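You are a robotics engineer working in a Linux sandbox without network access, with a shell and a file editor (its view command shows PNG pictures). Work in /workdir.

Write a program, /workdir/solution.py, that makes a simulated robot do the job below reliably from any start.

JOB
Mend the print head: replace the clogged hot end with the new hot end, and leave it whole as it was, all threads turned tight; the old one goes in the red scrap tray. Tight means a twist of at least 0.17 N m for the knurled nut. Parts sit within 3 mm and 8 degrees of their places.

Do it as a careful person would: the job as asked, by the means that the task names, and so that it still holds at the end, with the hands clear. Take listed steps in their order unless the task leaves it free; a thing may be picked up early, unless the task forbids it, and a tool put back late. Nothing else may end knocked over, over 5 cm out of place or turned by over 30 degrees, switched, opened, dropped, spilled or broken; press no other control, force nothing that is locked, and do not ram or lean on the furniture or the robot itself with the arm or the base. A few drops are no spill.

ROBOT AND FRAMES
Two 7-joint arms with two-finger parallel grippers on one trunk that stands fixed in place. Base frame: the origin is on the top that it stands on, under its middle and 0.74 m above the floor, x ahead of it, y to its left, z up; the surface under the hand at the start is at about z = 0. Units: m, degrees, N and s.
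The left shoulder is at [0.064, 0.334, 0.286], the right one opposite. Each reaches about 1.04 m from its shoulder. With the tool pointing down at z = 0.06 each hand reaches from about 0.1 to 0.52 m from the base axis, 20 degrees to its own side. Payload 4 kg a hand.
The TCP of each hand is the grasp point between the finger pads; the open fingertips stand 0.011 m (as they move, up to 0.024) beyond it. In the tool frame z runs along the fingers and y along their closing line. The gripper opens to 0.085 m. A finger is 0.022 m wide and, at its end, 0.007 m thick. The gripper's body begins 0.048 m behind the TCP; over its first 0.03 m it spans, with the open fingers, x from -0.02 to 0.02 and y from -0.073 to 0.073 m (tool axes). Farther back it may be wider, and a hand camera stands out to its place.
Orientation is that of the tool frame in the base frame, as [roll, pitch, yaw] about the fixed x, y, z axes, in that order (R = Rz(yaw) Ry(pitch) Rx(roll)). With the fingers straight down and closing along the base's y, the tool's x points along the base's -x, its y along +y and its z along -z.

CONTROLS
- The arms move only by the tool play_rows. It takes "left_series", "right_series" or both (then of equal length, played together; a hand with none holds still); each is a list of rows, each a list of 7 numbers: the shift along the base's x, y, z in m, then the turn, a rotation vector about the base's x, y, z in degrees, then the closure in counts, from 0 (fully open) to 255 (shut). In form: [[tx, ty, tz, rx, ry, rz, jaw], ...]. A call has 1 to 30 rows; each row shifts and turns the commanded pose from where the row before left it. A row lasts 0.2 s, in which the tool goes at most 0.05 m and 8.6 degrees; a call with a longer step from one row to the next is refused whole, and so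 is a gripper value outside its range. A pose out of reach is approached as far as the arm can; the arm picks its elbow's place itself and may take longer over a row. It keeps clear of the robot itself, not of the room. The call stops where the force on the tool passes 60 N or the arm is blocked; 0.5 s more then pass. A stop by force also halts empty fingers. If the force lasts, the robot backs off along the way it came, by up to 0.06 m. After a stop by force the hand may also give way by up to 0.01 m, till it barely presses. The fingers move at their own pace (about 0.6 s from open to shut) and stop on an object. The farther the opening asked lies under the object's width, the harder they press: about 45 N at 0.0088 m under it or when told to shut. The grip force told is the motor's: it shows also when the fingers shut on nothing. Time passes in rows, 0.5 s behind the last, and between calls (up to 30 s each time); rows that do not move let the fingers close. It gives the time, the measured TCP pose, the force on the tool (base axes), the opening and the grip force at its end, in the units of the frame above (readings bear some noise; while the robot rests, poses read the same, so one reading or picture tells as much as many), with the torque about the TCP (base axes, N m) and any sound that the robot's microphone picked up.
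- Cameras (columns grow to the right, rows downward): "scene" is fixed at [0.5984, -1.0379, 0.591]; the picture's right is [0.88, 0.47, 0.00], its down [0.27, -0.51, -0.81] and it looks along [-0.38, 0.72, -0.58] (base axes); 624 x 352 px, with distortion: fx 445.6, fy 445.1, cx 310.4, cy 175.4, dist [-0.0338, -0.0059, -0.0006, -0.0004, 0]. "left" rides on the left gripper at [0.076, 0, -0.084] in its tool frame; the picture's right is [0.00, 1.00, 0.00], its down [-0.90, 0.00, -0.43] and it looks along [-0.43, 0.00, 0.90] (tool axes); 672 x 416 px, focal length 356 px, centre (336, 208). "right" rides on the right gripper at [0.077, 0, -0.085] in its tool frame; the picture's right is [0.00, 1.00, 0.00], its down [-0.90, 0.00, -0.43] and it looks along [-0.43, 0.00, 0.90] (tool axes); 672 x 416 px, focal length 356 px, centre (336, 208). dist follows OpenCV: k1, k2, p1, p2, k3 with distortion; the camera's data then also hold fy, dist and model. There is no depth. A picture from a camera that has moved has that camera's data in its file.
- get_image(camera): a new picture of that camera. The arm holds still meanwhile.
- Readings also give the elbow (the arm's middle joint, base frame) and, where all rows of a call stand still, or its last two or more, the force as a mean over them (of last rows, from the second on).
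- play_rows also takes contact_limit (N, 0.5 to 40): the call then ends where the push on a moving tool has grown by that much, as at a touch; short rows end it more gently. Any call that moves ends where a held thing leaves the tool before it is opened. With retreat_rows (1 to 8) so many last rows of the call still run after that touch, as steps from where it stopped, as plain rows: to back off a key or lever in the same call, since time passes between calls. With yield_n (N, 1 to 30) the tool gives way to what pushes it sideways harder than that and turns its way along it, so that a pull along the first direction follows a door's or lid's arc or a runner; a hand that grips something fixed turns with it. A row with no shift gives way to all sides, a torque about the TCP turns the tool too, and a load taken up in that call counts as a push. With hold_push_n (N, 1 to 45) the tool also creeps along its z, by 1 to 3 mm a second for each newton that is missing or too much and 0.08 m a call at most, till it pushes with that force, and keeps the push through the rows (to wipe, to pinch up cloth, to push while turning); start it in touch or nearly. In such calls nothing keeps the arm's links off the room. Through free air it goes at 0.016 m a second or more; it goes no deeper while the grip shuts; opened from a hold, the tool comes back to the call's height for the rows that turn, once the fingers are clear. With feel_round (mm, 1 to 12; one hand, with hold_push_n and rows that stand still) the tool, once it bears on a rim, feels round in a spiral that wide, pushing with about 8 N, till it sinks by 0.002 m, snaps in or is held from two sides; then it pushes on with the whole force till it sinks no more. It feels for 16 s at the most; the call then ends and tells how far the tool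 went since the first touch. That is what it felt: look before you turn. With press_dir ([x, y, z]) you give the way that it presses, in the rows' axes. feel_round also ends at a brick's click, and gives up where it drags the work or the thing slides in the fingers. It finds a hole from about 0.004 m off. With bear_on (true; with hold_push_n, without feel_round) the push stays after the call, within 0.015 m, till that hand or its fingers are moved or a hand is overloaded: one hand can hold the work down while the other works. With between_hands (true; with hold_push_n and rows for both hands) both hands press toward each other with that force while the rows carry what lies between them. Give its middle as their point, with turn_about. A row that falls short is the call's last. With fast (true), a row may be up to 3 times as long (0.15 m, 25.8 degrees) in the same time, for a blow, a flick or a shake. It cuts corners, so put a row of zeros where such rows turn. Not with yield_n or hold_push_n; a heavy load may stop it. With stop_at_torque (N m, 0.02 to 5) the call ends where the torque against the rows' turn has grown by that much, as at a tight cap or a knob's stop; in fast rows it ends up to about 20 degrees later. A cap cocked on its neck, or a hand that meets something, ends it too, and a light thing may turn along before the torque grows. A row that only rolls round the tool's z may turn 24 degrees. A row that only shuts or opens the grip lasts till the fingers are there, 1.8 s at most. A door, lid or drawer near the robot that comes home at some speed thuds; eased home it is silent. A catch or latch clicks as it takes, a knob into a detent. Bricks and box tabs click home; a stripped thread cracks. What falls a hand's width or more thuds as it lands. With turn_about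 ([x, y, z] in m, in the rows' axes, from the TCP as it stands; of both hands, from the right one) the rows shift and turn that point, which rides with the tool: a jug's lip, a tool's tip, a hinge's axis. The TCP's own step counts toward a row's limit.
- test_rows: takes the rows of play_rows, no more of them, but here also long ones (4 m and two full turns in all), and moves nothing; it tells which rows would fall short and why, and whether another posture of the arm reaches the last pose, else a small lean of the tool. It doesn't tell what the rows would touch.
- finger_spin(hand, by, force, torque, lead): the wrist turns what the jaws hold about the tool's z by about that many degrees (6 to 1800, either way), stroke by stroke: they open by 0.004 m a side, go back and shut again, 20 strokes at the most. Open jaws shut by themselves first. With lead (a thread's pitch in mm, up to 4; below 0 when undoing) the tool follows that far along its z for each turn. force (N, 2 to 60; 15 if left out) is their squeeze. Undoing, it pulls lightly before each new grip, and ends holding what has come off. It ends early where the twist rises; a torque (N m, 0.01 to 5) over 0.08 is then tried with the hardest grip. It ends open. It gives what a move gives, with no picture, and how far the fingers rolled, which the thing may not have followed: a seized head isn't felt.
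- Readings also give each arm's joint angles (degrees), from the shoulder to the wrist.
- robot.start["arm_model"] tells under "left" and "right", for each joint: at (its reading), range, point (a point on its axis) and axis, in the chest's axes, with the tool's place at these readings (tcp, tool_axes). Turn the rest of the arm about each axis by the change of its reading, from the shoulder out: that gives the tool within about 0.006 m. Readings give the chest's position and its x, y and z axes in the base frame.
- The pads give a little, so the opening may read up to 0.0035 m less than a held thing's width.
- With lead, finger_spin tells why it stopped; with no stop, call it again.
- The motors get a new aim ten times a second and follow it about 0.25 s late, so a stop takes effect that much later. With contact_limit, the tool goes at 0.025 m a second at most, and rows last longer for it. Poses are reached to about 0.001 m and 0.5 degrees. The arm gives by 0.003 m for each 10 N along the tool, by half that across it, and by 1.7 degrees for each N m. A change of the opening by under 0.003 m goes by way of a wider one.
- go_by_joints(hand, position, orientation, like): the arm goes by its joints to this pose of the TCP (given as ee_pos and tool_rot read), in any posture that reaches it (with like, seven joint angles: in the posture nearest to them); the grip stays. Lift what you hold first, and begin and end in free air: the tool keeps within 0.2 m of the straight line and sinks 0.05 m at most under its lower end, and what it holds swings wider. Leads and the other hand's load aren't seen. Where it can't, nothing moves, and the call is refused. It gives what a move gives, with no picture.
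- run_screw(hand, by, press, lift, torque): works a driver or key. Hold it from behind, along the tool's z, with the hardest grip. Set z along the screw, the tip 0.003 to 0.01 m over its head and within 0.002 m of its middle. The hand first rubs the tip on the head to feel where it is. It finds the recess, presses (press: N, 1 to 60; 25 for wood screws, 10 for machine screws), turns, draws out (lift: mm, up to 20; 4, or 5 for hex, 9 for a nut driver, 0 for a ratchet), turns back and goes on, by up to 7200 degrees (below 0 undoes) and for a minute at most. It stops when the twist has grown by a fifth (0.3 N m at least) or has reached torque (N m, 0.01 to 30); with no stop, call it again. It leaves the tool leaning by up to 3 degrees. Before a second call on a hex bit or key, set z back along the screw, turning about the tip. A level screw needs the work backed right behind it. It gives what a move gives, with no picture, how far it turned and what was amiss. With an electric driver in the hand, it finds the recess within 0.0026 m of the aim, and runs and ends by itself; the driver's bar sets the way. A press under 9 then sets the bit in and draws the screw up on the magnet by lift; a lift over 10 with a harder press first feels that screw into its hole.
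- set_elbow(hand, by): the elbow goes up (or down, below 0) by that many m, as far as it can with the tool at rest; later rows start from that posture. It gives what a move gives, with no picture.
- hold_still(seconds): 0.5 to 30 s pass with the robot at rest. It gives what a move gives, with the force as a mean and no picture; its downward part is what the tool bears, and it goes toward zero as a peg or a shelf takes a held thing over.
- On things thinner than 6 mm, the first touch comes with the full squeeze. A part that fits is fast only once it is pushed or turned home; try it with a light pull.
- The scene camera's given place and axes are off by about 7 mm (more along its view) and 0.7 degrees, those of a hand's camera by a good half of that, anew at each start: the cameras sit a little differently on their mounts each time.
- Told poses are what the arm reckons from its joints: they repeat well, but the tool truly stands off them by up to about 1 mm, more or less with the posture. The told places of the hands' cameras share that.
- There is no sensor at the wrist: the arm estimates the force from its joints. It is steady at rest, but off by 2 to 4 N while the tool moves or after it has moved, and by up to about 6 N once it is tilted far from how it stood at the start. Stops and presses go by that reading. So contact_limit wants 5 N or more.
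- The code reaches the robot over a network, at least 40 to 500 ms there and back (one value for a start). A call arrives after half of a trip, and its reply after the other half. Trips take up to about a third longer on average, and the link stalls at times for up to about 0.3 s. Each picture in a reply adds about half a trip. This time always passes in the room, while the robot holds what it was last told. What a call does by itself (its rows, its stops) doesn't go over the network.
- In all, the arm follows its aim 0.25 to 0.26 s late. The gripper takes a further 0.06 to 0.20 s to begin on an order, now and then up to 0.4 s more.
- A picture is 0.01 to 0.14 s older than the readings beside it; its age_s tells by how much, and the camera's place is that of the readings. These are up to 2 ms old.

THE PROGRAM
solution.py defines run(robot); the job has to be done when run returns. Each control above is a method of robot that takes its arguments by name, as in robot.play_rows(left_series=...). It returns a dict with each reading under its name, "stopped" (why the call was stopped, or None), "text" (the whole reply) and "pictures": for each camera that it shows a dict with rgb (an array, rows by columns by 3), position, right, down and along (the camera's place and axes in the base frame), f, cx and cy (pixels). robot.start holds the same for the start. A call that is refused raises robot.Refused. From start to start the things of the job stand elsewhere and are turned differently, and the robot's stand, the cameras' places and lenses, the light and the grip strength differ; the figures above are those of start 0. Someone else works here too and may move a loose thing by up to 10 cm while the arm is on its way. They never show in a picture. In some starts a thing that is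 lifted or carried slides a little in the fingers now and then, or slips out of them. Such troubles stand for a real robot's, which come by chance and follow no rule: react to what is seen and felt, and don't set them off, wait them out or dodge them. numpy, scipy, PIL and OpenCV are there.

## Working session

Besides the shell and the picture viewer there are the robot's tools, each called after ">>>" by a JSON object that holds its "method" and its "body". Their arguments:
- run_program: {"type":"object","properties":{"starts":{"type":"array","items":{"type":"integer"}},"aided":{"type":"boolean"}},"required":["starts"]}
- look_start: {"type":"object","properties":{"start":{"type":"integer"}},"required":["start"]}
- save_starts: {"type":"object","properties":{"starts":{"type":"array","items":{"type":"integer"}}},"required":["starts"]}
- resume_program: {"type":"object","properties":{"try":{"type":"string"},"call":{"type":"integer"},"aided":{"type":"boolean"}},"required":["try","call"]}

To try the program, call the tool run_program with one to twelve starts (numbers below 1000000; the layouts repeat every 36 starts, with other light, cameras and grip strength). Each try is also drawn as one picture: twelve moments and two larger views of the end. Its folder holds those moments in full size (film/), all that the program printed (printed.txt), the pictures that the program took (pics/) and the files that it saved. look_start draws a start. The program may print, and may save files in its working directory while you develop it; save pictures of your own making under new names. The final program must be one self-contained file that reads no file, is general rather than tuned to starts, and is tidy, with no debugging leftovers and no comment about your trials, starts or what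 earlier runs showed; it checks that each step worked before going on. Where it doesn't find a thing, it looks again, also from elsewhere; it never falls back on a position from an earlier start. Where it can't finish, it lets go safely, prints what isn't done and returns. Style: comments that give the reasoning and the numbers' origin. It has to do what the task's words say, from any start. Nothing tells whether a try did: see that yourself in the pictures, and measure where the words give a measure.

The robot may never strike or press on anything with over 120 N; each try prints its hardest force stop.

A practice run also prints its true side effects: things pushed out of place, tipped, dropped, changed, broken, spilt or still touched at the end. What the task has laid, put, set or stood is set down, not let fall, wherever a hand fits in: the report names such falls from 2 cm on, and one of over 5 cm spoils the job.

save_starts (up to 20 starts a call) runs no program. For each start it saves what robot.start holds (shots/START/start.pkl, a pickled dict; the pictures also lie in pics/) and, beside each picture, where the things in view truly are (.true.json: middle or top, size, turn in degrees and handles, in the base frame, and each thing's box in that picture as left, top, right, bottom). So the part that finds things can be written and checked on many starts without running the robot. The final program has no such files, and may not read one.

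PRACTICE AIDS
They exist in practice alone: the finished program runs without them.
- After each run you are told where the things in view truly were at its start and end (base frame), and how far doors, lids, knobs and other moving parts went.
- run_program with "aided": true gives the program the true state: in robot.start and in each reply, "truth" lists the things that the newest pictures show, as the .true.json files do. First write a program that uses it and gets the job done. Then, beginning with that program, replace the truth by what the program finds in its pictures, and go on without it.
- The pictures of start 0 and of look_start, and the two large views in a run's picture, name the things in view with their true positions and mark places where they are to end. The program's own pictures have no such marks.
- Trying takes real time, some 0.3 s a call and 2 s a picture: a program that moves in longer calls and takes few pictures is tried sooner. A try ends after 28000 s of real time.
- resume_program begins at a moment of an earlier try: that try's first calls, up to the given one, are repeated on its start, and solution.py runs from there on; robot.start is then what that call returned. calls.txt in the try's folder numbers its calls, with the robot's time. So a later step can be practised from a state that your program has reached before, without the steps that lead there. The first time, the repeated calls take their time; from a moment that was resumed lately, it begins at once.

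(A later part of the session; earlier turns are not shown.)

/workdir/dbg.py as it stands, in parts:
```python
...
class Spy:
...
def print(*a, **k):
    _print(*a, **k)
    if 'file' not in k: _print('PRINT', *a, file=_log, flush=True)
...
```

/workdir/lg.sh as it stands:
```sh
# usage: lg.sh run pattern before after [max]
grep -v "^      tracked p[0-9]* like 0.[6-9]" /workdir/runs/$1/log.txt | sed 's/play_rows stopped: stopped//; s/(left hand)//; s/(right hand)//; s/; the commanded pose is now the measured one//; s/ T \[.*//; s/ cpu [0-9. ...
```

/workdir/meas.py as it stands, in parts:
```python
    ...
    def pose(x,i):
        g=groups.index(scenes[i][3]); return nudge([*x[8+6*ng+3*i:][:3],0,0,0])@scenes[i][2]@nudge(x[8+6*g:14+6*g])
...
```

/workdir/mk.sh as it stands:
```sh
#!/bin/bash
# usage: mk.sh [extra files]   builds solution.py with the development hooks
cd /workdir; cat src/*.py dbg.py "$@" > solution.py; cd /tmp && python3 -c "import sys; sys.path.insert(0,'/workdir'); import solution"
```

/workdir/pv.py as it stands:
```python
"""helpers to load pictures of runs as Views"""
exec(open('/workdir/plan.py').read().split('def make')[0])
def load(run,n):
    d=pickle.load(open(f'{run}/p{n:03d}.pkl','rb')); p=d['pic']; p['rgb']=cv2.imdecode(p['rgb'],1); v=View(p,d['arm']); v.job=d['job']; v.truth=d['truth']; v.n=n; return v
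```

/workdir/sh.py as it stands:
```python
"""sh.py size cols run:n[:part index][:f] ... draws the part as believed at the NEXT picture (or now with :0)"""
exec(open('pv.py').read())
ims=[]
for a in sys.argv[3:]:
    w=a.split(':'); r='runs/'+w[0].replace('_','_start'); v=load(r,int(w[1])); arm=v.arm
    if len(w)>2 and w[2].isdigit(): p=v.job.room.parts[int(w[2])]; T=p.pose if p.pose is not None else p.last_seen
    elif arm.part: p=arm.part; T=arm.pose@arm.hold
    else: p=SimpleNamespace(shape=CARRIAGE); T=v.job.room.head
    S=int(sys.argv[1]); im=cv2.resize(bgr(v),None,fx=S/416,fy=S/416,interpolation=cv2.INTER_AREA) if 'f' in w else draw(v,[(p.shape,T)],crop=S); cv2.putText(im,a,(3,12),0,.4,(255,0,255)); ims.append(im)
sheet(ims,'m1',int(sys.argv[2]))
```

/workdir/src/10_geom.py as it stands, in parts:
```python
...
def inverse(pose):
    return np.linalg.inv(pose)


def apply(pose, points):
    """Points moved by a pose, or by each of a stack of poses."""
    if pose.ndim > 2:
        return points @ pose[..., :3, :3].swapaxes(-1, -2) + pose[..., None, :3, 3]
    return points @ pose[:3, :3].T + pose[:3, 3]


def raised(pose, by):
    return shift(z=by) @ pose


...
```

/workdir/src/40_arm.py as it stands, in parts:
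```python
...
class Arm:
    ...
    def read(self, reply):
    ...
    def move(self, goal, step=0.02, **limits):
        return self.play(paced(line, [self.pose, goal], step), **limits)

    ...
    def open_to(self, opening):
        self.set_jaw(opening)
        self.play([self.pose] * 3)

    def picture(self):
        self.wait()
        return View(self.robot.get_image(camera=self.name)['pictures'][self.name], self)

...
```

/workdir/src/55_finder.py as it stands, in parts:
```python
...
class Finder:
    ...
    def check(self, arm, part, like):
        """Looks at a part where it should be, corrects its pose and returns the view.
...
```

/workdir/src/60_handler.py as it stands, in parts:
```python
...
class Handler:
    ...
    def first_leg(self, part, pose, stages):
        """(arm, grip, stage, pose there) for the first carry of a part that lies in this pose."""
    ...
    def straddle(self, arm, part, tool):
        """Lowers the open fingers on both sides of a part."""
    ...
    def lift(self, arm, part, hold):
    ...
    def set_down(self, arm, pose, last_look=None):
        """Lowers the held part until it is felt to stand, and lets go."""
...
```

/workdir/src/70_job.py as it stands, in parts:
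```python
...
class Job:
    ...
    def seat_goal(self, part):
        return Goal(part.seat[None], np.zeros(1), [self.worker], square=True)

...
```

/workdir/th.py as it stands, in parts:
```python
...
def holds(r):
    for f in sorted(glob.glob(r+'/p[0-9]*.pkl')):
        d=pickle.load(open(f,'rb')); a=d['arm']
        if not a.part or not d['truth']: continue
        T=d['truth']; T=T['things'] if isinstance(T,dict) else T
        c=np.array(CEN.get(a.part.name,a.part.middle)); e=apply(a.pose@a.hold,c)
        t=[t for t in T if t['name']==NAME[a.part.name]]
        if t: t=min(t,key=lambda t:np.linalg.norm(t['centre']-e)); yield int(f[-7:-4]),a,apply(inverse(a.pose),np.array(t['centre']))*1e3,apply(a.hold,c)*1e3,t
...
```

>>> {"method": "run_program", "body": {"starts": [38,39,44,48,50,52,64,69,73,76,77,78], "aided": true}}

```text
start 38: the program ran to its end; ended at 1718 s after 623 calls; force stops 0; side effects: none; picture: runs/021_start38/film.png
truly, at the start (base frame, m): hot end middle [0.433, -0.424, 0.008], turned 162.0 degrees; hot end clamp middle [0.262, -0.279, 0.047], turned -45.0 degrees; head fan middle [0.262, -0.279, 0.065], turned -45.0 degrees; fan guard middle [0.262, -0.279, 0.077], turned -45.0 degrees; knurled nut middle [0.29, -0.279, 0.089], turned -45.0 degrees; knurled nut middle [0.233, -0.279, 0.089], turned -45.0 degrees; clogged hot end middle [0.256, -0.284, 0.044], turned -45.0 degrees; red scrap tray top [0.277, -0.469, 0.004], turned 125.0 degrees; print head leaflet middle [0.369, -0.065, 0.133], turned -52.0 degrees; scrap tray middle [0.277, -0.469, 0.011], turned 125.0 degrees
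truly, at the end (base frame, m): hot end middle [0.258, -0.282, 0.044], turned -45.0 degrees; hot end clamp middle [0.261, -0.279, 0.047], turned -45.0 degrees; head fan middle [0.262, -0.28, 0.065], turned -45.0 degrees; fan guard middle [0.262, -0.28, 0.077], turned -45.0 degrees; knurled nut middle [0.29, -0.279, 0.089], turned -150.0 degrees; knurled nut middle [0.233, -0.279, 0.089], turned -121.0 degrees; clogged hot end middle [0.279, -0.471, 0.012], turned -55.0 degrees; red scrap tray top [0.277, -0.469, 0.004], turned 125.0 degrees; print head leaflet middle [0.369, -0.065, 0.133], turned -52.0 degrees; scrap tray middle [0.277, -0.469, 0.011], turned 125.0 degrees
Trying again: the clogged hot end does not let the fingers down beside it.
The print head is mended and the clogged hot end is in the scrap tray.

start 39: the program ran to its end; ended at 785 s after 234 calls; force stops 0; side effects: none; picture: runs/021_start39/film.png
truly, at the start (base frame, m): hot end middle [0.163, -0.293, 0.008], turned -6.0 degrees; hot end clamp middle [0.262, -0.279, 0.047], turned -45.0 degrees; head fan middle [0.262, -0.279, 0.065], turned -45.0 degrees; fan guard middle [0.262, -0.279, 0.077], turned -45.0 degrees; knurled nut middle [0.29, -0.279, 0.089], turned -45.0 degrees; knurled nut middle [0.233, -0.279, 0.089], turned -45.0 degrees; clogged hot end middle [0.256, -0.284, 0.044], turned -45.0 degrees; red scrap tray top [0.495, -0.512, 0.004], turned -45.0 degrees; print head leaflet middle [0.442, -0.144, 0.133], turned -61.0 degrees; scrap tray middle [0.495, -0.512, 0.011], turned -45.0 degrees
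truly, at the end (base frame, m): hot end middle [0.163, -0.293, 0.008], turned -6.0 degrees; hot end clamp middle [0.045, -0.153, 0.011], turned -30.0 degrees; head fan middle [0.19, -0.027, 0.008], turned -60.0 degrees; fan guard middle [0.136, -0.1, 0.005], turned -30.0 degrees; knurled nut middle [0.118, -0.17, 0.007], turned 43.0 degrees; knurled nut middle [0.207, -0.117, 0.007], turned -97.0 degrees; clogged hot end middle [0.289, -0.163, 0.011], turned -102.0 degrees; red scrap tray top [0.495, -0.512, 0.004], turned -45.0 degrees; print head leaflet middle [0.442, -0.144, 0.133], turned -61.0 degrees
Trying again: the clogged hot end slipped out of the left hand.
Trying again: no hand can take the clogged hot end where it lies.
Trying again: no hand can take the clogged hot end where it lies.
Trying again: no hand can take the clogged hot end where it lies.
Trying again: no hand can take the clogged hot end where it lies.
Trying again: no hand can take the clogged hot end where it lies.
Trying again: no hand can take the clogged hot end where it lies.
Trying again: no hand can take the clogged hot end where it lies.
Trying again: no hand can take the clogged hot end where it lies.
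Given up: no hand can take the clogged hot end where it lies. Not done: scrap the clogged hot end; fit the new hot end; fit the clamp; fit the fan; fit the fan guard; screw on the first nut; screw on the second nut; tighten the first nut; tighten the second nut; look it all over.

start 44: the program ran to its end; ended at 1729 s after 608 calls; force stops 0; side effects: none; picture: runs/021_start44/film.png
truly, at the start (base frame, m): hot end middle [0.206, -0.328, 0.008], turned -80.0 degrees; hot end clamp middle [0.262, -0.279, 0.047], turned -45.0 degrees; head fan middle [0.262, -0.279, 0.065], turned -45.0 degrees; fan guard middle [0.262, -0.279, 0.077], turned -45.0 degrees; knurled nut middle [0.29, -0.279, 0.089], turned -45.0 degrees; knurled nut middle [0.233, -0.279, 0.089], turned -45.0 degrees; clogged hot end middle [0.256, -0.284, 0.044], turned -45.0 degrees; red scrap tray top [0.362, -0.506, 0.004], turned 11.0 degrees; print head leaflet middle [0.509, -0.098, 0.133], turned -49.0 degrees; scrap tray middle [0.362, -0.506, 0.011], turned 11.0 degrees
truly, at the end (base frame, m): hot end middle [0.259, -0.282, 0.044], turned -44.0 degrees; hot end clamp middle [0.261, -0.278, 0.047], turned -45.0 degrees; head fan middle [0.261, -0.279, 0.065], turned -45.0 degrees; fan guard middle [0.262, -0.279, 0.077], turned -45.0 degrees; knurled nut middle [0.29, -0.279, 0.089], turned 32.0 degrees; knurled nut middle [0.233, -0.279, 0.089], turned -111.0 degrees; clogged hot end middle [0.366, -0.508, 0.012], turned -19.0 degrees; red scrap tray top [0.362, -0.506, 0.004], turned 11.0 degrees; print head leaflet middle [0.509, -0.098, 0.133], turned -49.0 degrees
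The print head is mended and the clogged hot end is in the scrap tray.

start 48: the program ran to its end; ended at 1136 s after 555 calls; force stops 0; side effects: none; picture: runs/021_start48/film.png
truly, at the start (base frame, m): hot end middle [0.258, -0.053, 0.008], turned -19.0 degrees; hot end clamp middle [0.188, -0.082, 0.047], turned -90.0 degrees; head fan middle [0.188, -0.082, 0.065], turned -90.0 degrees; fan guard middle [0.188, -0.082, 0.077], turned -90.0 degrees; knurled nut middle [0.208, -0.102, 0.089], turned -90.0 degrees; knurled nut middle [0.168, -0.062, 0.089], turned -90.0 degrees; clogged hot end middle [0.18, -0.082, 0.044], turned -90.0 degrees; red scrap tray top [0.08, -0.183, 0.004], turned -116.0 degrees; print head leaflet middle [0.482, -0.01, 0.133], turned -83.0 degrees
truly, at the end (base frame, m): hot end middle [0.184, -0.082, 0.044], turned -90.0 degrees; hot end clamp middle [0.189, -0.082, 0.047], turned -90.0 degrees; head fan middle [0.188, -0.083, 0.066], turned -90.0 degrees; fan guard middle [0.188, -0.082, 0.078], turned -180.0 degrees; knurled nut middle [0.28, 0.027, 0.007], turned -147.0 degrees; knurled nut middle [0.294, -0.045, 0.011], turned 35.0 degrees; clogged hot end middle [0.081, -0.183, 0.012], turned -102.0 degrees; red scrap tray top [0.08, -0.183, 0.004], turned -116.0 degrees; print head leaflet middle [0.482, -0.01, 0.133], turned -83.0 degrees
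Trying again: the fan guard slipped out of the left hand.
Trying again: the new hot end slipped out of the left hand.
Trying again: the fan was missed by the fingers.
Trying again: the first nut slipped out of the left hand.
Trying again: no hand can take the first nut where it lies.
Trying again: no hand can take the first nut where it lies.
Trying again: no hand can take the first nut where it lies.
Trying again: no hand can take the first nut where it lies.
Trying again: no hand can take the first nut where it lies.
Trying again: no hand can take the first nut where it lies.
Trying again: no hand can take the first nut where it lies.
Trying again: no hand can take the first nut where it lies.
Given up: no hand can take the first nut where it lies. Not done: screw on the first nut; screw on the second nut; tighten the first nut; tighten the second nut; look it all over.

start 50: the program ran to its end; ended at 1599 s after 588 calls; force stops 0; side effects: none; picture: runs/021_start50/film.png
truly, at the start (base frame, m): hot end middle [0.437, -0.451, 0.008], turned -172.0 degrees; hot end clamp middle [0.262, -0.279, 0.047], turned -45.0 degrees; head fan middle [0.262, -0.279, 0.065], turned -45.0 degrees; fan guard middle [0.262, -0.279, 0.077], turned -45.0 degrees; knurled nut middle [0.29, -0.279, 0.089], turned -45.0 degrees; knurled nut middle [0.233, -0.279, 0.089], turned -45.0 degrees; clogged hot end middle [0.256, -0.284, 0.044], turned -45.0 degrees; red scrap tray top [0.301, -0.519, 0.004], turned 77.0 degrees; print head leaflet middle [0.338, -0.081, 0.133], turned -44.0 degrees; scrap tray middle [0.301, -0.519, 0.011], turned 77.0 degrees
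truly, at the end (base frame, m): hot end middle [0.258, -0.282, 0.044], turned -45.0 degrees; hot end clamp middle [0.262, -0.279, 0.047], turned -45.0 degrees; head fan middle [0.262, -0.279, 0.065], turned -45.0 degrees; fan guard middle [0.262, -0.279, 0.077], turned -45.0 degrees; knurled nut middle [0.29, -0.279, 0.089], turned -149.0 degrees; knurled nut middle [0.233, -0.279, 0.089], turned -121.0 degrees; clogged hot end middle [0.304, -0.519, 0.012], turned -103.0 degrees; red scrap tray top [0.301, -0.519, 0.004], turned 77.0 degrees; print head leaflet middle [0.338, -0.081, 0.133], turned -44.0 degrees; scrap tray middle [0.301, -0.519, 0.011], turned 77.0 degrees
The print head is mended and the clogged hot end is in the scrap tray.

start 52: the program ran to its end; ended at 1553 s after 535 calls; force stops 0; side effects: none; picture: runs/021_start52/film.png
truly, at the start (base frame, m): hot end middle [0.172, -0.3, 0.008], turned -71.0 degrees; hot end clamp middle [0.262, -0.279, 0.047], turned -45.0 degrees; head fan middle [0.262, -0.279, 0.065], turned -45.0 degrees; fan guard middle [0.262, -0.279, 0.077], turned -45.0 degrees; knurled nut middle [0.29, -0.279, 0.089], turned -45.0 degrees; knurled nut middle [0.233, -0.279, 0.089], turned -45.0 degrees; clogged hot end middle [0.256, -0.284, 0.044], turned -45.0 degrees; red scrap tray top [0.414, -0.313, 0.004], turned 38.0 degrees; print head leaflet middle [0.493, -0.084, 0.133], turned -40.0 degrees; scrap tray middle [0.414, -0.313, 0.011], turned 38.0 degrees
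truly, at the end (base frame, m): hot end middle [0.259, -0.281, 0.044], turned -45.0 degrees; hot end clamp middle [0.263, -0.278, 0.047], turned -45.0 degrees; head fan middle [0.262, -0.279, 0.065], turned -45.0 degrees; fan guard middle [0.261, -0.278, 0.077], turned -45.0 degrees; knurled nut middle [0.29, -0.279, 0.089], turned 34.0 degrees; knurled nut middle [0.233, -0.279, 0.089], turned -115.0 degrees; clogged hot end middle [0.405, -0.303, 0.012], turned -5.0 degrees; red scrap tray top [0.414, -0.313, 0.004], turned 38.0 degrees; print head leaflet middle [0.493, -0.084, 0.133], turned -40.0 degrees
The print head is mended and the clogged hot end is in the scrap tray.

start 64: the program ran to its end; ended at 1739 s after 626 calls; force stops 0; side effects: none; picture: runs/021_start64/film.png
truly, at the start (base frame, m): hot end middle [0.06, -0.215, 0.008], turned -119.0 degrees; hot end clamp middle [0.191, -0.208, 0.047], turned -45.0 degrees; head fan middle [0.191, -0.208, 0.065], turned -45.0 degrees; fan guard middle [0.191, -0.208, 0.077], turned -45.0 degrees; knurled nut middle [0.219, -0.208, 0.089], turned -45.0 degrees; knurled nut middle [0.163, -0.208, 0.089], turned -45.0 degrees; clogged hot end middle [0.185, -0.214, 0.044], turned -45.0 degrees; red scrap tray top [0.303, -0.428, 0.004], turned 151.0 degrees; print head leaflet middle [0.355, -0.079, 0.133], turned -30.0 degrees; scrap tray middle [0.303, -0.428, 0.011], turned 151.0 degrees
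truly, at the end (base frame, m): hot end middle [0.188, -0.211, 0.044], turned -45.0 degrees; hot end clamp middle [0.191, -0.209, 0.047], turned -45.0 degrees; head fan middle [0.19, -0.208, 0.065], turned -45.0 degrees; fan guard middle [0.192, -0.208, 0.077], turned -45.0 degrees; knurled nut middle [0.219, -0.208, 0.089], turned -126.0 degrees; knurled nut middle [0.163, -0.208, 0.089], turned -117.0 degrees; clogged hot end middle [0.305, -0.428, 0.012], turned -60.0 degrees; red scrap tray top [0.303, -0.428, 0.004], turned 151.0 degrees; print head leaflet middle [0.355, -0.079, 0.133], turned -30.0 degrees
Trying again: the left hand cannot get to [-0.044 -0.227  0.078].
Trying again: the first nut is not tight yet.
The print head is mended and the clogged hot end is in the scrap tray.

start 69: the program ran to its end; ended at 1797 s after 629 calls; force stops 0; side effects: none; picture: runs/021_start69/film.png
truly, at the start (base frame, m): hot end middle [0.299, -0.389, 0.008], turned -113.0 degrees; hot end clamp middle [0.262, -0.279, 0.047], turned -45.0 degrees; head fan middle [0.262, -0.279, 0.065], turned -45.0 degrees; fan guard middle [0.262, -0.279, 0.077], turned -45.0 degrees; knurled nut middle [0.29, -0.279, 0.089], turned -45.0 degrees; knurled nut middle [0.233, -0.279, 0.089], turned -45.0 degrees; clogged hot end middle [0.256, -0.284, 0.044], turned -45.0 degrees; red scrap tray top [0.495, -0.512, 0.004], turned -45.0 degrees; scrap tray middle [0.495, -0.512, 0.011], turned -45.0 degrees; print head leaflet middle [0.401, -0.16, 0.133], turned -46.0 degrees
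truly, at the end (base frame, m): hot end middle [0.259, -0.282, 0.044], turned -45.0 degrees; hot end clamp middle [0.262, -0.279, 0.047], turned -45.0 degrees; head fan middle [0.262, -0.279, 0.065], turned -45.0 degrees; fan guard middle [0.262, -0.28, 0.077], turned -45.0 degrees; knurled nut middle [0.29, -0.279, 0.089], turned -33.0 degrees; knurled nut middle [0.233, -0.279, 0.089], turned -122.0 degrees; clogged hot end middle [0.497, -0.513, 0.012], turned -45.0 degrees; red scrap tray top [0.495, -0.512, 0.004], turned -45.0 degrees; print head leaflet middle [0.401, -0.16, 0.133], turned -46.0 degrees
Trying again: the second nut is not tight yet.
The print head is mended and the clogged hot end is in the scrap tray.

start 73: the program ran to its end; ended at 1673 s after 560 calls; force stops 0; side effects: none; picture: runs/021_start73/film.png
truly, at the start (base frame, m): hot end middle [0.336, -0.237, 0.008], turned -99.0 degrees; hot end clamp middle [0.262, -0.279, 0.047], turned -45.0 degrees; head fan middle [0.262, -0.279, 0.065], turned -45.0 degrees; fan guard middle [0.262, -0.279, 0.077], turned -45.0 degrees; knurled nut middle [0.29, -0.279, 0.089], turned -45.0 degrees; knurled nut middle [0.233, -0.279, 0.089], turned -45.0 degrees; clogged hot end middle [0.256, -0.284, 0.044], turned -45.0 degrees; red scrap tray top [0.495, -0.512, 0.004], turned -45.0 degrees; scrap tray middle [0.495, -0.512, 0.011], turned -45.0 degrees; print head leaflet middle [0.544, -0.167, 0.133], turned -34.0 degrees
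truly, at the end (base frame, m): hot end middle [0.259, -0.282, 0.044], turned -45.0 degrees; hot end clamp middle [0.262, -0.279, 0.047], turned -45.0 degrees; head fan middle [0.261, -0.279, 0.065], turned -46.0 degrees; fan guard middle [0.262, -0.279, 0.077], turned -45.0 degrees; knurled nut middle [0.29, -0.279, 0.089], turned -122.0 degrees; knurled nut middle [0.233, -0.279, 0.089], turned -120.0 degrees; clogged hot end middle [0.495, -0.515, 0.012], turned -30.0 degrees; red scrap tray top [0.495, -0.512, 0.004], turned -45.0 degrees; print head leaflet middle [0.544, -0.167, 0.133], turned -34.0 degrees
The print head is mended and the clogged hot end is in the scrap tray.

start 76: the program ran to its end; ended at 1525 s after 580 calls; force stops 0; side effects: none; picture: runs/021_start76/film.png
truly, at the start (base frame, m): hot end middle [0.175, -0.33, 0.008], turned -102.0 degrees; hot end clamp middle [0.191, -0.208, 0.047], turned -45.0 degrees; head fan middle [0.191, -0.208, 0.065], turned -45.0 degrees; fan guard middle [0.191, -0.208, 0.077], turned -45.0 degrees; knurled nut middle [0.219, -0.208, 0.089], turned -45.0 degrees; knurled nut middle [0.163, -0.208, 0.089], turned -45.0 degrees; clogged hot end middle [0.185, -0.214, 0.044], turned -45.0 degrees; red scrap tray top [0.424, -0.441, 0.004], turned -45.0 degrees; print head leaflet middle [0.472, -0.109, 0.133], turned -35.0 degrees; scrap tray middle [0.424, -0.441, 0.011], turned -45.0 degrees
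truly, at the end (base frame, m): hot end middle [0.188, -0.211, 0.044], turned -45.0 degrees; hot end clamp middle [0.191, -0.208, 0.047], turned -45.0 degrees; head fan middle [0.192, -0.208, 0.065], turned -45.0 degrees; fan guard middle [0.191, -0.208, 0.077], turned -45.0 degrees; knurled nut middle [0.219, -0.208, 0.089], turned -124.0 degrees; knurled nut middle [0.163, -0.208, 0.089], turned -117.0 degrees; clogged hot end middle [0.425, -0.443, 0.012], turned -45.0 degrees; red scrap tray top [0.424, -0.441, 0.004], turned -45.0 degrees; print head leaflet middle [0.472, -0.109, 0.133], turned -35.0 degrees
The print head is mended and the clogged hot end is in the scrap tray.

start 77: the program ran to its end; ended at 1070 s after 424 calls; force stops 0; side effects: none; picture: runs/021_start77/film.png
truly, at the start (base frame, m): hot end middle [0.373, -0.294, 0.008], turned 106.0 degrees; hot end clamp middle [0.262, -0.279, 0.047], turned -45.0 degrees; head fan middle [0.262, -0.279, 0.065], turned -45.0 degrees; fan guard middle [0.262, -0.279, 0.077], turned -45.0 degrees; knurled nut middle [0.29, -0.279, 0.089], turned -45.0 degrees; knurled nut middle [0.233, -0.279, 0.089], turned -45.0 degrees; clogged hot end middle [0.256, -0.284, 0.044], turned -45.0 degrees; red scrap tray top [0.495, -0.512, 0.004], turned -45.0 degrees; print head leaflet middle [0.494, -0.103, 0.133], turned -32.0 degrees; scrap tray middle [0.495, -0.512, 0.011], turned -45.0 degrees
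truly, at the end (base frame, m): hot end middle [0.259, -0.282, 0.044], turned -45.0 degrees; hot end clamp middle [0.262, -0.279, 0.047], turned -45.0 degrees; fan guard middle [0.189, -0.099, 0.005], turned -60.0 degrees; knurled nut middle [0.263, -0.152, 0.007], turned 53.0 degrees; knurled nut middle [0.371, -0.225, 0.007], turned -93.0 degrees; clogged hot end middle [0.497, -0.513, 0.012], turned -45.0 degrees; red scrap tray top [0.495, -0.512, 0.004], turned -45.0 degrees; print head leaflet middle [0.494, -0.103, 0.133], turned -32.0 degrees
Trying again: the fan was missed by the fingers.
Trying again: no hand can take the fan where it lies.
Trying again: no hand can take the fan where it lies.
Trying again: no hand can take the fan where it lies.
Trying again: no hand can take the fan where it lies.
Trying again: no hand can take the fan where it lies.
Trying again: no hand can take the fan where it lies.
Trying again: no hand can take the fan where it lies.
Trying again: no hand can take the fan where it lies.
Given up: no hand can take the fan where it lies. Not done: fit the fan; fit the fan guard; screw on the first nut; screw on the second nut; tighten the first nut; tighten the second nut; look it all over.

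start 78: the program ran to its end; ended at 1750 s after 605 calls; force stops 0; side effects: none; picture: runs/021_start78/film.png
truly, at the start (base frame, m): hot end middle [0.391, -0.263, 0.008], turned -132.0 degrees; hot end clamp middle [0.262, -0.279, 0.047], turned -45.0 degrees; head fan middle [0.262, -0.279, 0.065], turned -45.0 degrees; fan guard middle [0.262, -0.279, 0.077], turned -45.0 degrees; knurled nut middle [0.29, -0.279, 0.089], turned -45.0 degrees; knurled nut middle [0.233, -0.279, 0.089], turned -45.0 degrees; clogged hot end middle [0.256, -0.284, 0.044], turned -45.0 degrees; red scrap tray top [0.228, -0.441, 0.004], turned -100.0 degrees; print head leaflet middle [0.52, -0.137, 0.133], turned -36.0 degrees; scrap tray middle [0.228, -0.441, 0.011], turned -100.0 degrees
truly, at the end (base frame, m): hot end middle [0.259, -0.282, 0.044], turned -45.0 degrees; hot end clamp middle [0.261, -0.279, 0.047], turned -45.0 degrees; head fan middle [0.261, -0.278, 0.065], turned -45.0 degrees; fan guard middle [0.262, -0.279, 0.077], turned -45.0 degrees; knurled nut middle [0.29, -0.279, 0.089], turned 24.0 degrees; knurled nut middle [0.233, -0.279, 0.089], turned -112.0 degrees; clogged hot end middle [0.229, -0.441, 0.012], turned 64.0 degrees; red scrap tray top [0.228, -0.441, 0.004], turned -100.0 degrees; print head leaflet middle [0.52, -0.137, 0.133], turned -36.0 degrees; scrap tray middle [0.228, -0.441, 0.011], turned -100.0 degrees
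Trying again: the first nut is not down on the guard.
Trying again: the second nut did not go in.
The print head is mended and the clogged hot end is in the scrap tray.
```

```bash
cd /workdir && ./lg.sh 021_start77 "missed" 6 3; echo ---48; ./lg.sh 021_start48 "PRINT" 3 2 5; echo ---39;  ./lg.sh 021_start39 "slipped" 3 2; echo ---38; ./lg.sh 021_start38 "PRINT" 4 4; echo ---64;  ./lg.sh 021_start64 "PRINT" 4 2 2; echo ---69; ./lg.sh 021_start69 "PRINT" 3 3 ; echo ---78; ./lg.sh 021_start78 "not down" 10 8
```

```text
check clamp [261.2, -278.6, 35.5] y-44.8 t0.0 | seat [-0.1, -0.4, 0.0] y0.1 t0.0
STEP 12 fit fan call 331 t 921
grip fan left [-83.27   0.49   0.02  -0.     0.   -66.73] to [261.6, -278.5, 57.5] y-44.9 t0.0
label [0.99, 0.28, 0.5, 0.29]
check fan [116.6, -153.2, -0.0] y-59.7 t0.0 | seat [-191.1, -13.7, -57.5] y-14.8 t0.0
shut #351 0.0 34.9
PRINT Trying again: the fan was missed by the fingers.
examine p44 fan False 0.54 [199, -227, 25]  TRUE [82, -75, 8] y-60.0 t0
examine p47 fan False 0.55 [219, -207, 25]  TRUE [82, -75, 8] y-60.0 t0
examine p54 fan True 0.55 [222, -215, 16] y-134 t128 TRUE [82, -75, 8] y-60.0 t0
---48
place [277.8, -226.0, 0.0] y-90.0 t0.0 1139
hold fan guard [-0.79, 0.03, 23.11] lean 0.0 roll 0.0
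#116 t546 play_rows stopped in row 6 : the held thing left the tool [0.2782, -0.226, 0.0372] w 0.0 F [1.5, 0.9, 0.3]
PRINT Trying again: the fan guard slipped out of the left hand.
examine p18 fan guard True 0.94 [278, -231, 4] y1 t0 TRUE [278, -232, 5] y-89.0 t0
grip fan guard left [-68.79   0.6    0.02   0.    -0.    69.72] to [277.8, -226.0, 0.0] y0.0 t0.0
--
shut #293 0.0221 34.9
lift new hot end w 0.0221 [-2.92, -0.0, 32.36] lean -10.0 roll -0.0
#294 t770 play_rows stopped in row 7 : the held thing left the tool [0.2597, -0.0465, 0.0544] w 0.0 F [1.7, -0.6, 1.1]
PRINT Trying again: the new hot end slipped out of the left hand.
examine p37 new hot end True 0.86 [257, -53, 8] y-22 t0 TRUE [258, -53, 8] y-22.0 t0
grip new hot end left [-62.29   0.43   0.03   0.     0.   -50.16] to [187.9, -81.9, 35.4] y-90.0 t0.0
--
label [0.9, 0.22, 0.47, 0.18]
check fan [349.3, -280.9, -0.0] y-119.8 t0.0 | seat [198.8, 161.5, -57.4] y-29.7 t0.0
shut #410 0.0 24.3
PRINT Trying again: the fan was missed by the fingers.
label [0.41, 0.07, 0.66, 0.23]
examine p50 fan True 0.81 [396, -301, 8] y-120 t0 TRUE [396, -302, 8] y-120.0 t0
--
hold first nut [-0.21, 0.05, 26.73] lean -0.0 roll -0.0
place [167.9, -61.9, 81.4] y-90.0 t0.0 1
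#536 t1081 play_rows stopped in row 10 : the held thing left the tool [0.2778, -0.0943, 0.08] w 0.0 F [0.7, 0.4, -1.6]
PRINT Trying again: the first nut slipped out of the left hand.
examine p64 first nut True 0.76 [294, -45, 12] y34 t90 TRUE [294, -45, 11] y35.0 t90
PRINT Trying again: no hand can take the first nut where it lies.
PRINT Trying again: no hand can take the first nut where it lies.
PRINT Trying again: no hand can take the first nut where it lies.
---39
hold clogged hot end [0.06, -0.02, 31.35] lean -0.0 roll -0.0
place [261.7, -144.6, 0.0] y0.0 t0.0 1327
#215 t746 play_rows stopped in row 16 : the held thing left the tool [0.2618, -0.1441, 0.0585] w 0.0 F [2.7, 0.5, 1.3]
PRINT Trying again: the clogged hot end slipped out of the left hand.
examine p27 clogged hot end True 0.65 [289, -162, 10] y-51 t90 TRUE [289, -163, 11] y-102.0 t90
PRINT Trying again: no hand can take the clogged hot end where it lies.
---38
lower short 0.6 off [0.  0.2]
grip clogged hot end right [66.24  0.32  0.03 -4.03  9.15 23.76] to [286.2, -470.1, 4.0] y-84.7 t0.0
check clogged hot end [189.8, -91.1, -0.0] y0.4 t0.0 | seat None
#245 t766 play_rows stopped in row 6 : touch [0.1895, -0.0875, 0.0356] w 0.0319 F [-0.1, -1.4, 1.1]
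PRINT Trying again: the clogged hot end does not let the fingers down beside it.
examine p29 clogged hot end True 0.70 [176, -126, 8] y-2 t0 TRUE [176, -126, 8] y-2.0 t0
grip clogged hot end right [69.64  0.34  0.03 -6.44 18.93 18.79] to [284.8, -466.3, 4.0] y-54.7 t0.0
#269 t813 test_rows right hand would fall short: (row 28: the arm would meet the other arm; short by 0.033 m and 7.0 degrees; another posture of the arm reaches the last pose)
check clogged hot end [176.6, -118.4, -0.0] y-1.7 t0.0 | seat None
---64
lower short 0.1 off [ 0.3 -0.4]
check clamp [191.3, -208.3, 36.1] y-45.0 t0.0 | seat [0.5, -0.2, 0.0] y-0.1 t0.0
STEP 12 fit fan call 384 t 986
grip fan left [-100.54    0.57    0.02   -0.      0.    -19.46] to [191.1, -207.8, 58.1] y-44.9 t0.0
PRINT Trying again: the left hand cannot get to [-0.044 -0.227  0.078].
grip fan left [-100.54    0.57    0.02    0.      0.   -109.46] to [191.1, -207.8, 58.1] y-44.9 t0.0
label [0.93, 0.17, 0.38, 0.22]
--
check second nut [219.3, -207.8, 81.9] y-44.9 t0.0 | seat [-0.0, 0.0, -0.2] y-0.0 t0.0
STEP 16 tighten first nut call 554 t 1582
#572 t1618 finger_spin fingers rolled: 1.0; strokes: 2; stopped: the twist at the wrist rose to the torque asked for [0.1626, -0.2079, 0.1083] w 0.036 F [1.8, -1.0, 0.8]
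#573 t1624 finger_spin fingers rolled: 30.0; strokes: 1 [0.1624, -0.2077, 0.1082] w 0.0352 F [1.2, -0.6, 0.0]
PRINT Trying again: the first nut is not tight yet.
#593 t1660 finger_spin fingers rolled: 2.0; strokes: 2; stopped: the twist at the wrist rose to the torque asked for [0.1642, -0.2079, 0.1075] w 0.0352 F [0.8, -0.3, -0.4]
#594 t1671 finger_spin fingers rolled: 1.0; strokes: 2; stopped: the twist at the wrist rose to the torque asked for [0.1644, -0.2081, 0.1067] w 0.034 F [-0.6, -0.2, 0.3]
---69
STEP 17 tighten second nut call 582 t 1680
#596 t1710 finger_spin fingers rolled: 30.0; strokes: 2; stopped: the twist at the wrist rose to the torque asked for [0.2905, -0.2781, 0.1059] w 0.0359 F [-1.9, -0.8, 0.7]
#597 t1724 finger_spin fingers rolled: 30.0; strokes: 2 [0.2905, -0.2783, 0.1056] w 0.0333 F [-1.0, -0.8, 2.3]
PRINT Trying again: the second nut is not tight yet.
#611 t1757 finger_spin fingers rolled: 72.0; strokes: 2; stopped: the twist at the wrist rose to the torque asked for [0.2901, -0.2781, 0.1058] w 0.0359 F [-1.2, 0.6, 0.8]
#612 t1769 finger_spin fingers rolled: 11.0; strokes: 2; stopped: the twist at the wrist rose to the torque asked for [0.2904, -0.2781, 0.1057] w 0.0333 F [-1.4, -0.1, 1.3]
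STEP 18 inspect call 614 t 1772
---78
shut #425 0.0223 44.1
lift first nut w 0.0223 [0.0, -0.0, 26.73] lean 0.0 roll 0.0
hold first nut [-1.03, 0.02, 26.73] lean -0.0 roll -0.0
place [233.7, -278.3, 81.5] y-45.0 t0.0 1
hold first nut [-0.79, 0.03, 26.73] lean -0.0 roll -0.0
homed False [-0.6 -0.7 -1. ]
#437 t1126 play_rows stopped in row 12 : touch [0.2338, -0.2784, 0.1087] w 0.022 F [-0.8, 1.9, 1.6]
lower short -4.6 off [-0.5  0.4]
#438 t1188 finger_spin fingers rolled: 930.0; strokes: 6 [0.2336, -0.2786, 0.106] w 0.0328 F [-0.3, 1.6, 0.0]
check first nut [233.6, -278.4, 84.2] y-45.0 t0.0 | seat [0.0, -0.1, 2.7] y0.0 t0.0
PRINT Trying again: the first nut is not down on the guard.
#464 t1293 finger_spin fingers rolled: 1020.0; strokes: 6 [0.2335, -0.2777, 0.1078] w 0.036 F [-0.4, 0.7, -0.6]
#465 t1329 finger_spin fingers rolled: 226.0; strokes: 4; stopped: the twist at the wrist rose to the torque asked for [0.2335, -0.278, 0.1063] w 0.0347 F [-1.6, 0.8, 1.2]
check first nut [233.7, -278.3, 81.8] y-45.0 t0.0 | seat [0.0, 0.0, 0.2] y-0.0 t0.0
STEP 15 screw_on second nut call 472 t 1338
grip second nut left [-71.59   0.47   0.03  -0.    -0.    11.59] to [290.3, -278.3, 81.5] y-45.0 t0.0
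check second nut [208.2, -115.9, -0.0] y-60.0 t0.0 | seat [-172.9, 56.8, -81.5] y-15.0 t0.0
shut #494 0.0236 43.7
lift second nut w 0.0236 [0.0, -0.0, 26.73] lean 0.0 roll 0.0
```

```bash
cd /workdir && cat ins.py | head -20; python3 ins.py 021 | cut -c1-420; grep -h -m1 "shut" runs/021*/log.txt | awk '{printf "%s ", $4}'; ./lg.sh 021_start78 "did not go in" 14 0; python3 sh.py 260 4 021_77:39:f 021_77:40:f 021_77:41:f 021_77:48:f 021_77:49:f 021_77:50:f 021_77:51:f 021_77:54:f
```

```text
import sys,glob,re
for f in sorted(glob.glob(f'runs/{sys.argv[1]}*/log.txt')):
    out=[]; h=None
    for l in open(f):
        w=l.split()
        if w[0]=='STEP' and w[2] in('fit','screw_on','tighten'): name=''.join(x[0] for x in w[3:w.index('call')]); out.append('|'+name); k=0
        if w[0]=='homed': h=re.sub(r'\s+',',',l[l.index('[')+1:l.index(']')].strip()); h=h+('T' if w[1]=='True' else '')
        if w[0]=='lower' and h:
            k+=1
            if k<4 and (len(sys.argv)<3 or abs(float(w[2]))>1.5): out.append('%s>%s(%s)'%(h,w[2],re.sub(r'\s+',',',l[l.index('[')+1:l.index(']')].strip())))
            h=None
        if 'finger_spin' in l and out: out.append(w[5].split('.')[0]+('T' if 'rose to' in l else 'X' if 'stopped' in l else ''))
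    if out: print(f.split('start')[1][:-8],' '.join(out))
38 |nhe -0.1,-0.5,0.3>0.4(-0.1,-0.5) |c 0.1,-0.,-0.3>1.0(-0.2,-0.3) |f 0.1,-0.4,0.4>0.1(-0.2,-0.6) |fg -0.5,1.1,-0.3>0.6(-0.2,-0.6) |fn -0.2,-0.4,0.7>0.9(0.1,0.2) 810 900 490T |sn 0.3,-1.,0.2>0.3(-0.,0.1) 830 900 438T |fn 17T 1T |sn 56T 2T
44 |nhe -1.,-0.3,-0.7>0.1(0.6,0.3) |c 0.1,-0.3,0.8>1.1(-0.5,-0.6) |f -0.2,-1.,0.4>32.1(0.3,-0.7) -0.2,-0.2,0.6>-0.7(0.1,-0.2) |fg -1.,0.,0.1>0.4(0.5,-0.4) |fn -0.8,-0.8,1.>0.5(0.1,-0.2) 930 900 |sn 0.,0.8,0.1>0.5(-0.3,-0.1) 830 900 432T |fn 373T 1T |sn 55T 1T
48 |nhe 0.3,0.7,0.3>0.5(0.5,-0.5) |c -0.3,0.1,-0.1>1.0(0.6,-0.4) |f 0.1,0.,-0.2>1.0(-0.2,-0.7) |fg 0.5,0.4,0.2>0.9(0.4,-0.) |fn
50 |nhe 0.3,0.3,0.5>0.4(-0.3,-0.1) |c -0.2,0.2,0.4>0.5(0.4,-0.3) |f -0.3,-0.7,0.2>1.0(0.1,-0.5) |fg 0.4,0.3,0.8>0.9(0.1,0.1) |fn -0.1,0.4,-0.>0.7(-0.2,-0.4) 840 900 439T |sn -0.6,0.1,1.2>-0.2(-0.5,0.1) 920 900 336T |fn 11T 1T |sn 43T 2T
52 |nhe 0.1,-0.6,0.8>1.5(-0.,-0.2) |c 0.,-0.6,-0.2>0.3(0.5,-0.1) |f 0.4,-0.5,0.6>0.4(0.1,-0.4) |fg -0.1,0.1,-1.2>0.9(-0.4,0.5) |fn 1.,0.1,-0.1>0.8(0.1,-0.2) 930 900 335T |sn 0.3,0.3,0.3>-0.6(-0.,0.1) 830 900 438T |fn 2T 2T |sn 55T 2T
64 |nhe -0.2,0.9,-0.1>2.9(0.1,-0.9) |c 0.6,0.2,0.4>0.1(0.3,-0.4) |f -0.5,-0.3,0.5>0.7(-0.5,-0.3) |fg -0.6,-0.5,-0.6>-0.2(0.3,-0.1) |fn 0.1,0.6,-0.3>-0.7(-0.3,-0.2) 1010 900 284T |sn 0.,-0.1,-0.4>-0.5(0.6,0.1) 820 900 468T |fn 1T 30 2T 1T |sn 21T 1T
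69 |nhe 0.4,0.2,0.2>1.8(-0.2,-0.) |c 0.,-0.9,0.2>1.9(-0.4,-0.6) |f -0.5,0.,-0.2>1.5(-0.3,-0.4) |fg 0.3,-0.2,0.7>18.8(0.2,-0.4) -0.,-0.1,-0.>0.6(0.1,-0.3) |fn -0.2,0.3,-0.1>0.9(-0.7,0.2) 810 900 450T |sn -0.2,0.3,-0.>0.3(-0.,0.3) 920 900 322T |fn 21T 2T |sn 30T 30 72T 11T
73 |nhe -0.2,0.1,0.4>0.3(0.1,-0.3) |c -0.4,-0.7,-0.3>0.0(0.5,-0.) |f -0.1,-0.1,0.1>0.8(0.2,-0.2) |fg -0.2,0.4,-0.2>1.0(0.4,-0.7) |fn -0.1,-0.5,-0.3>0.8(0.5,-0.) 930 900 320T |sn -0.6,-0.2,-0.3>-0.5(0.6,0.5) 830 900 |fn 11T 1T |sn 434T 17T
76 |nhe 0.2,0.1,0.3>-0.1(-0.1,0.1) |c 0.7,0.6,0.1>0.8(0.4,0.2) |f 0.4,0.5,-0.6>-0.6(0.1,-0.2) |fg 0.5,0.2,0.7>0.7(0.,0.3) |fn 0.9,-0.1,0.3>-1.3(-0.6,0.2) 950 900 335T |sn 0.4,0.2,0.3>0.3(-0.5,-0.6) 850 900 464T |fn 2T 0T |sn 12T 2T
77 |nhe -0.6,0.5,-0.3>1.5(-0.,-0.6) |c 0.1,-0.1,-0.4>0.6(-0.1,-0.2) |f
78 |nhe -0.2,0.7,-0.5>0.6(-0.1,-0.5) |c -0.1,-0.1,0.7>0.5(-0.7,-0.4) |f -0.2,0.1,0.6>1.2(-0.3,-0.) |fg 0.5,-0.1,0.8>0.8(0.3,-0.) |fn -0.6,-0.7,-1.>-4.6(-0.5,0.4) 930 1020 226T |sn 0.9,-0.2,0.4>0.1(-0.3,0.) 920 900 361T |fn 2T 2T |sn 11T 1T
42.5 38.2 39.1 34.3 46.5 44.0 34.2 36.7 42.5 36.4 42.1 43.6 #465 t1329 finger_spin fingers rolled: 226.0; strokes: 4; stopped: the twist at the wrist rose to the torque asked for [0.2335, -0.278, 0.1063] w 0.0347 F [-1.6, 0.8, 1.2]
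check first nut [233.7, -278.3, 81.8] y-45.0 t0.0 | seat [0.0, 0.0, 0.2] y-0.0 t0.0
STEP 15 screw_on second nut call 472 t 1338
grip second nut left [-71.59   0.47   0.03  -0.    -0.    11.59] to [290.3, -278.3, 81.5] y-45.0 t0.0
check second nut [208.2, -115.9, -0.0] y-60.0 t0.0 | seat [-172.9, 56.8, -81.5] y-15.0 t0.0
shut #494 0.0236 43.7
lift second nut w 0.0236 [0.0, -0.0, 26.73] lean 0.0 roll 0.0
hold second nut [-1.13, -0.07, 26.73] lean -0.0 roll 0.0
place [290.3, -278.3, 81.5] y-45.0 t0.0 1
hold second nut [-2.36, -0.06, 26.73] lean -0.0 roll 0.0
place [262.0, -152.3, 0.0] y-30.0 t0.0 4972
hold second nut [-2.53, -0.07, 26.73] lean -0.0 roll 0.0
#507 t1392 play_rows stopped in row 12 : touch [0.2637, -0.1533, 0.0246] w 0.0223 F [0.0, 1.8, 0.3]
lower short -2.1 off [-0.6  0. ]
PRINT Trying again: the second nut did not go in.
```

View /workdir/v/m1.png

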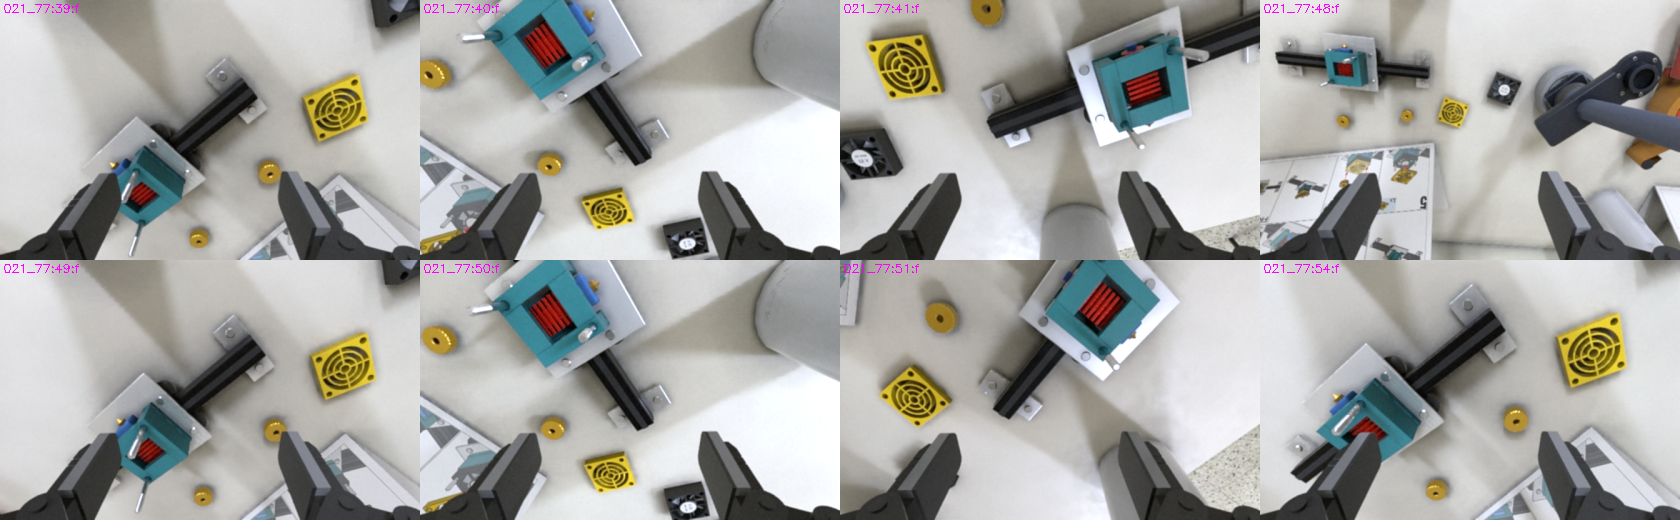

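```bash
cd /workdir && python3 th.py 021 2>&1 | cut -c1-300 | head -12; python3 - <<'EOF'
exec(open('/workdir/th.py').read())
for n,a,tr,be,t in holds('runs/021_start78'):
    if n>44: print(n,a.part.name,tr,be,t.get('tilt'),t['yaw'],a.opening)
EOF
```

```text
021_start38 p10 second  [ 0.1  0.6 -2.4]; p17 fan [ 0.  -0.9  3.8]
021_start39 p20 clamp [ 0.4 -0.3  7.1]
021_start44 p8 first n [ 0.5 -0.7  3.3]*; p10 second  [ 1.5  0.4 -3.5]; p23 clogged [ 1.8  0.9 -0.5]*
021_start48 p10 second  [ 0.6  0.2 -3.9]; p30 clogged [-0.6  0.3  2. ]*
021_start50 p10 second  [ 1.  -1.   1.4]
021_start52 p8 first n [ 0.3 -0.6  4.2]*; p9 first n [-1.8  0.9  0.7]; p10 second  [ 0.9 -0.7 -2.7]; p23 clogged [ 1.6  0.5 -1.2]*
021_start64 
021_start69 p11 second  [0.3 2.3 1.2]; p23 clogged [ 0.2 -0.6 -2.3]*
021_start73 p8 first n [0.  0.8 3.1]*; p9 first n [ 0.1 -2.2  0.4]; p10 second  [-0.5  2.6 -2.6]; p19 clamp [-2.1 -0.  -1.2]*
021_start76 
021_start77 
021_start78 p47 first n [ 0.7  0.1 -3.4]
46 first nut [-0.2  0.2 18.6] [ 0.  -0.  19.7] 1 -80.0 0.0223
47 first nut [ 0.5  0.4 15.2] [-1.   0.  19.7] 0 -68.0 0.022
51 second nut [-0.7  0.5 19.1] [ 0.  -0.  19.7] 1 64.0 0.0236
52 second nut [-1.2  0.5 17.6] [-1.1 -0.1 19.7] 0 65.0 0.0223
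53 second nut [-1.3  0.4 17.2] [-2.4 -0.1 19.7] 0 80.0 0.0223
55 second nut [-1.   0.3 19.7] [ 0.  -0.  19.7] 0 81.0 0.0223
56 second nut [-1.3  0.3 19.5] [-1.2  0.  19.7] 0 66.0 0.0223
```

```bash
cd /workdir && grep -n "STEP 1[45]" runs/021_start78/log.txt && cat > x4.py <<'EOF'
RESUME='/workdir/runs/021_start78/job14.pkl'
def run(robot):
    global SPY
    SPY = Spy(robot); job = Job(SPY); arm = job.worker; h = job.handler; nut = job.room.nuts[0]
    for aim in (0, 0.016, 0.019, 0, 0.016, 0.019):
        arm_, grip, _, _ = h.first_leg(nut, nut.pose, [job.seat_goal(nut)])
        job.finder.check(arm, nut, nut.pose @ grip); home = nut.pose
        h.straddle(arm, nut, nut.pose @ grip); arm.open_to(aim); f = SPY.last['left_grip_force']; h.lift(arm, nut, inverse(grip)); out = []
        for k in range(5):
            arm.picture(); T = SPY.truth; T = T['things'] if isinstance(T, dict) else T
            t = min([t for t in T if t['name'] == 'knurled nut'], key=lambda t: np.linalg.norm(t['centre'] - arm.pose[:3, 3]))
            c = apply(inverse(arm.pose), np.array(t['centre'])) * 1e3
            out.append('(%.1f %.1f y%d w%.1f)' % (c[0], c[2], t['yaw'], arm.opening * 1e3))
            p = arm.pose; arm.move(raised(p, 0.08), 0.015); arm.read(SPY.hold_still(seconds=3)); arm.move(p, 0.015)
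        print(aim, f, *out)
        h.set_down(arm, home)
EOF
./mk.sh x4.py
```

```text
174:STEP 14 screw_on first nut call 403 t 1077 cpu 30
196:STEP 15 screw_on second nut call 472 t 1338 cpu 31
```

>>> {"method": "resume_program", "body": {"try": "021_start78", "call": 403, "aided": true}}

```text
start 78: the program crashed; ended at 1351 s after 160 calls; force stops 0; side effects: ph nut is still touched; picture: runs/022_start78/film.png
truly, at the start (base frame, m): hot end middle [0.391, -0.263, 0.008], turned -132.0 degrees; hot end clamp middle [0.262, -0.279, 0.047], turned -45.0 degrees; head fan middle [0.262, -0.279, 0.065], turned -45.0 degrees; fan guard middle [0.262, -0.279, 0.077], turned -45.0 degrees; knurled nut middle [0.29, -0.279, 0.089], turned -45.0 degrees; knurled nut middle [0.233, -0.279, 0.089], turned -45.0 degrees; clogged hot end middle [0.256, -0.284, 0.044], turned -45.0 degrees; red scrap tray top [0.228, -0.441, 0.004], turned -100.0 degrees; print head leaflet middle [0.52, -0.137, 0.133], turned -36.0 degrees; scrap tray middle [0.228, -0.441, 0.011], turned -100.0 degrees
truly, at the end (base frame, m): hot end middle [0.259, -0.282, 0.044], turned -45.0 degrees; hot end clamp middle [0.261, -0.279, 0.047], turned -45.0 degrees; head fan middle [0.262, -0.278, 0.066], turned -45.0 degrees; fan guard middle [0.262, -0.279, 0.078], turned -45.0 degrees; knurled nut middle [0.208, -0.116, 0.007], turned 64.0 degrees; knurled nut middle [0.261, -0.154, 0.037], turned -83.0 degrees; clogged hot end middle [0.229, -0.441, 0.012], turned 64.0 degrees; red scrap tray top [0.228, -0.441, 0.004], turned -100.0 degrees; print head leaflet middle [0.52, -0.137, 0.133], turned -36.0 degrees; scrap tray middle [0.228, -0.441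, 0.011], turned -100.0 degrees
0 44.0 (-0.7 18.2 y-80 w22.3) (-0.8 14.8 y-82 w22.0) (-1.3 15.5 y-82 w22.0) (-1.0 15.2 y-82 w22.0) (-1.4 15.3 y-82 w22.0)
0.016 42.5 (0.4 19.4 y-83 w22.3) (-0.0 19.1 y-83 w22.0) (-0.1 18.9 y-83 w22.0) (0.2 19.6 y-83 w22.0) (-0.0 19.6 y-83 w22.0)
0.019 16.9 (0.1 20.5 y-83 w22.0) (0.7 19.7 y-83 w22.0) (0.1 25.0 y-83 w22.0) (0.7 25.3 y-83 w22.0) (0.4 25.4 y-83 w22.0)
Traceback (most recent call last):
  File "solution.py", line 1897, in run
    h.set_down(arm, home)
    ~~~~~~~~~~^^^^^^^^^^^
  File "solution.py", line 1483, in set_down
    raise Trouble(f'something lies where the {part.name} was to go')
sol.Trouble: something lies where the first nut was to go
```

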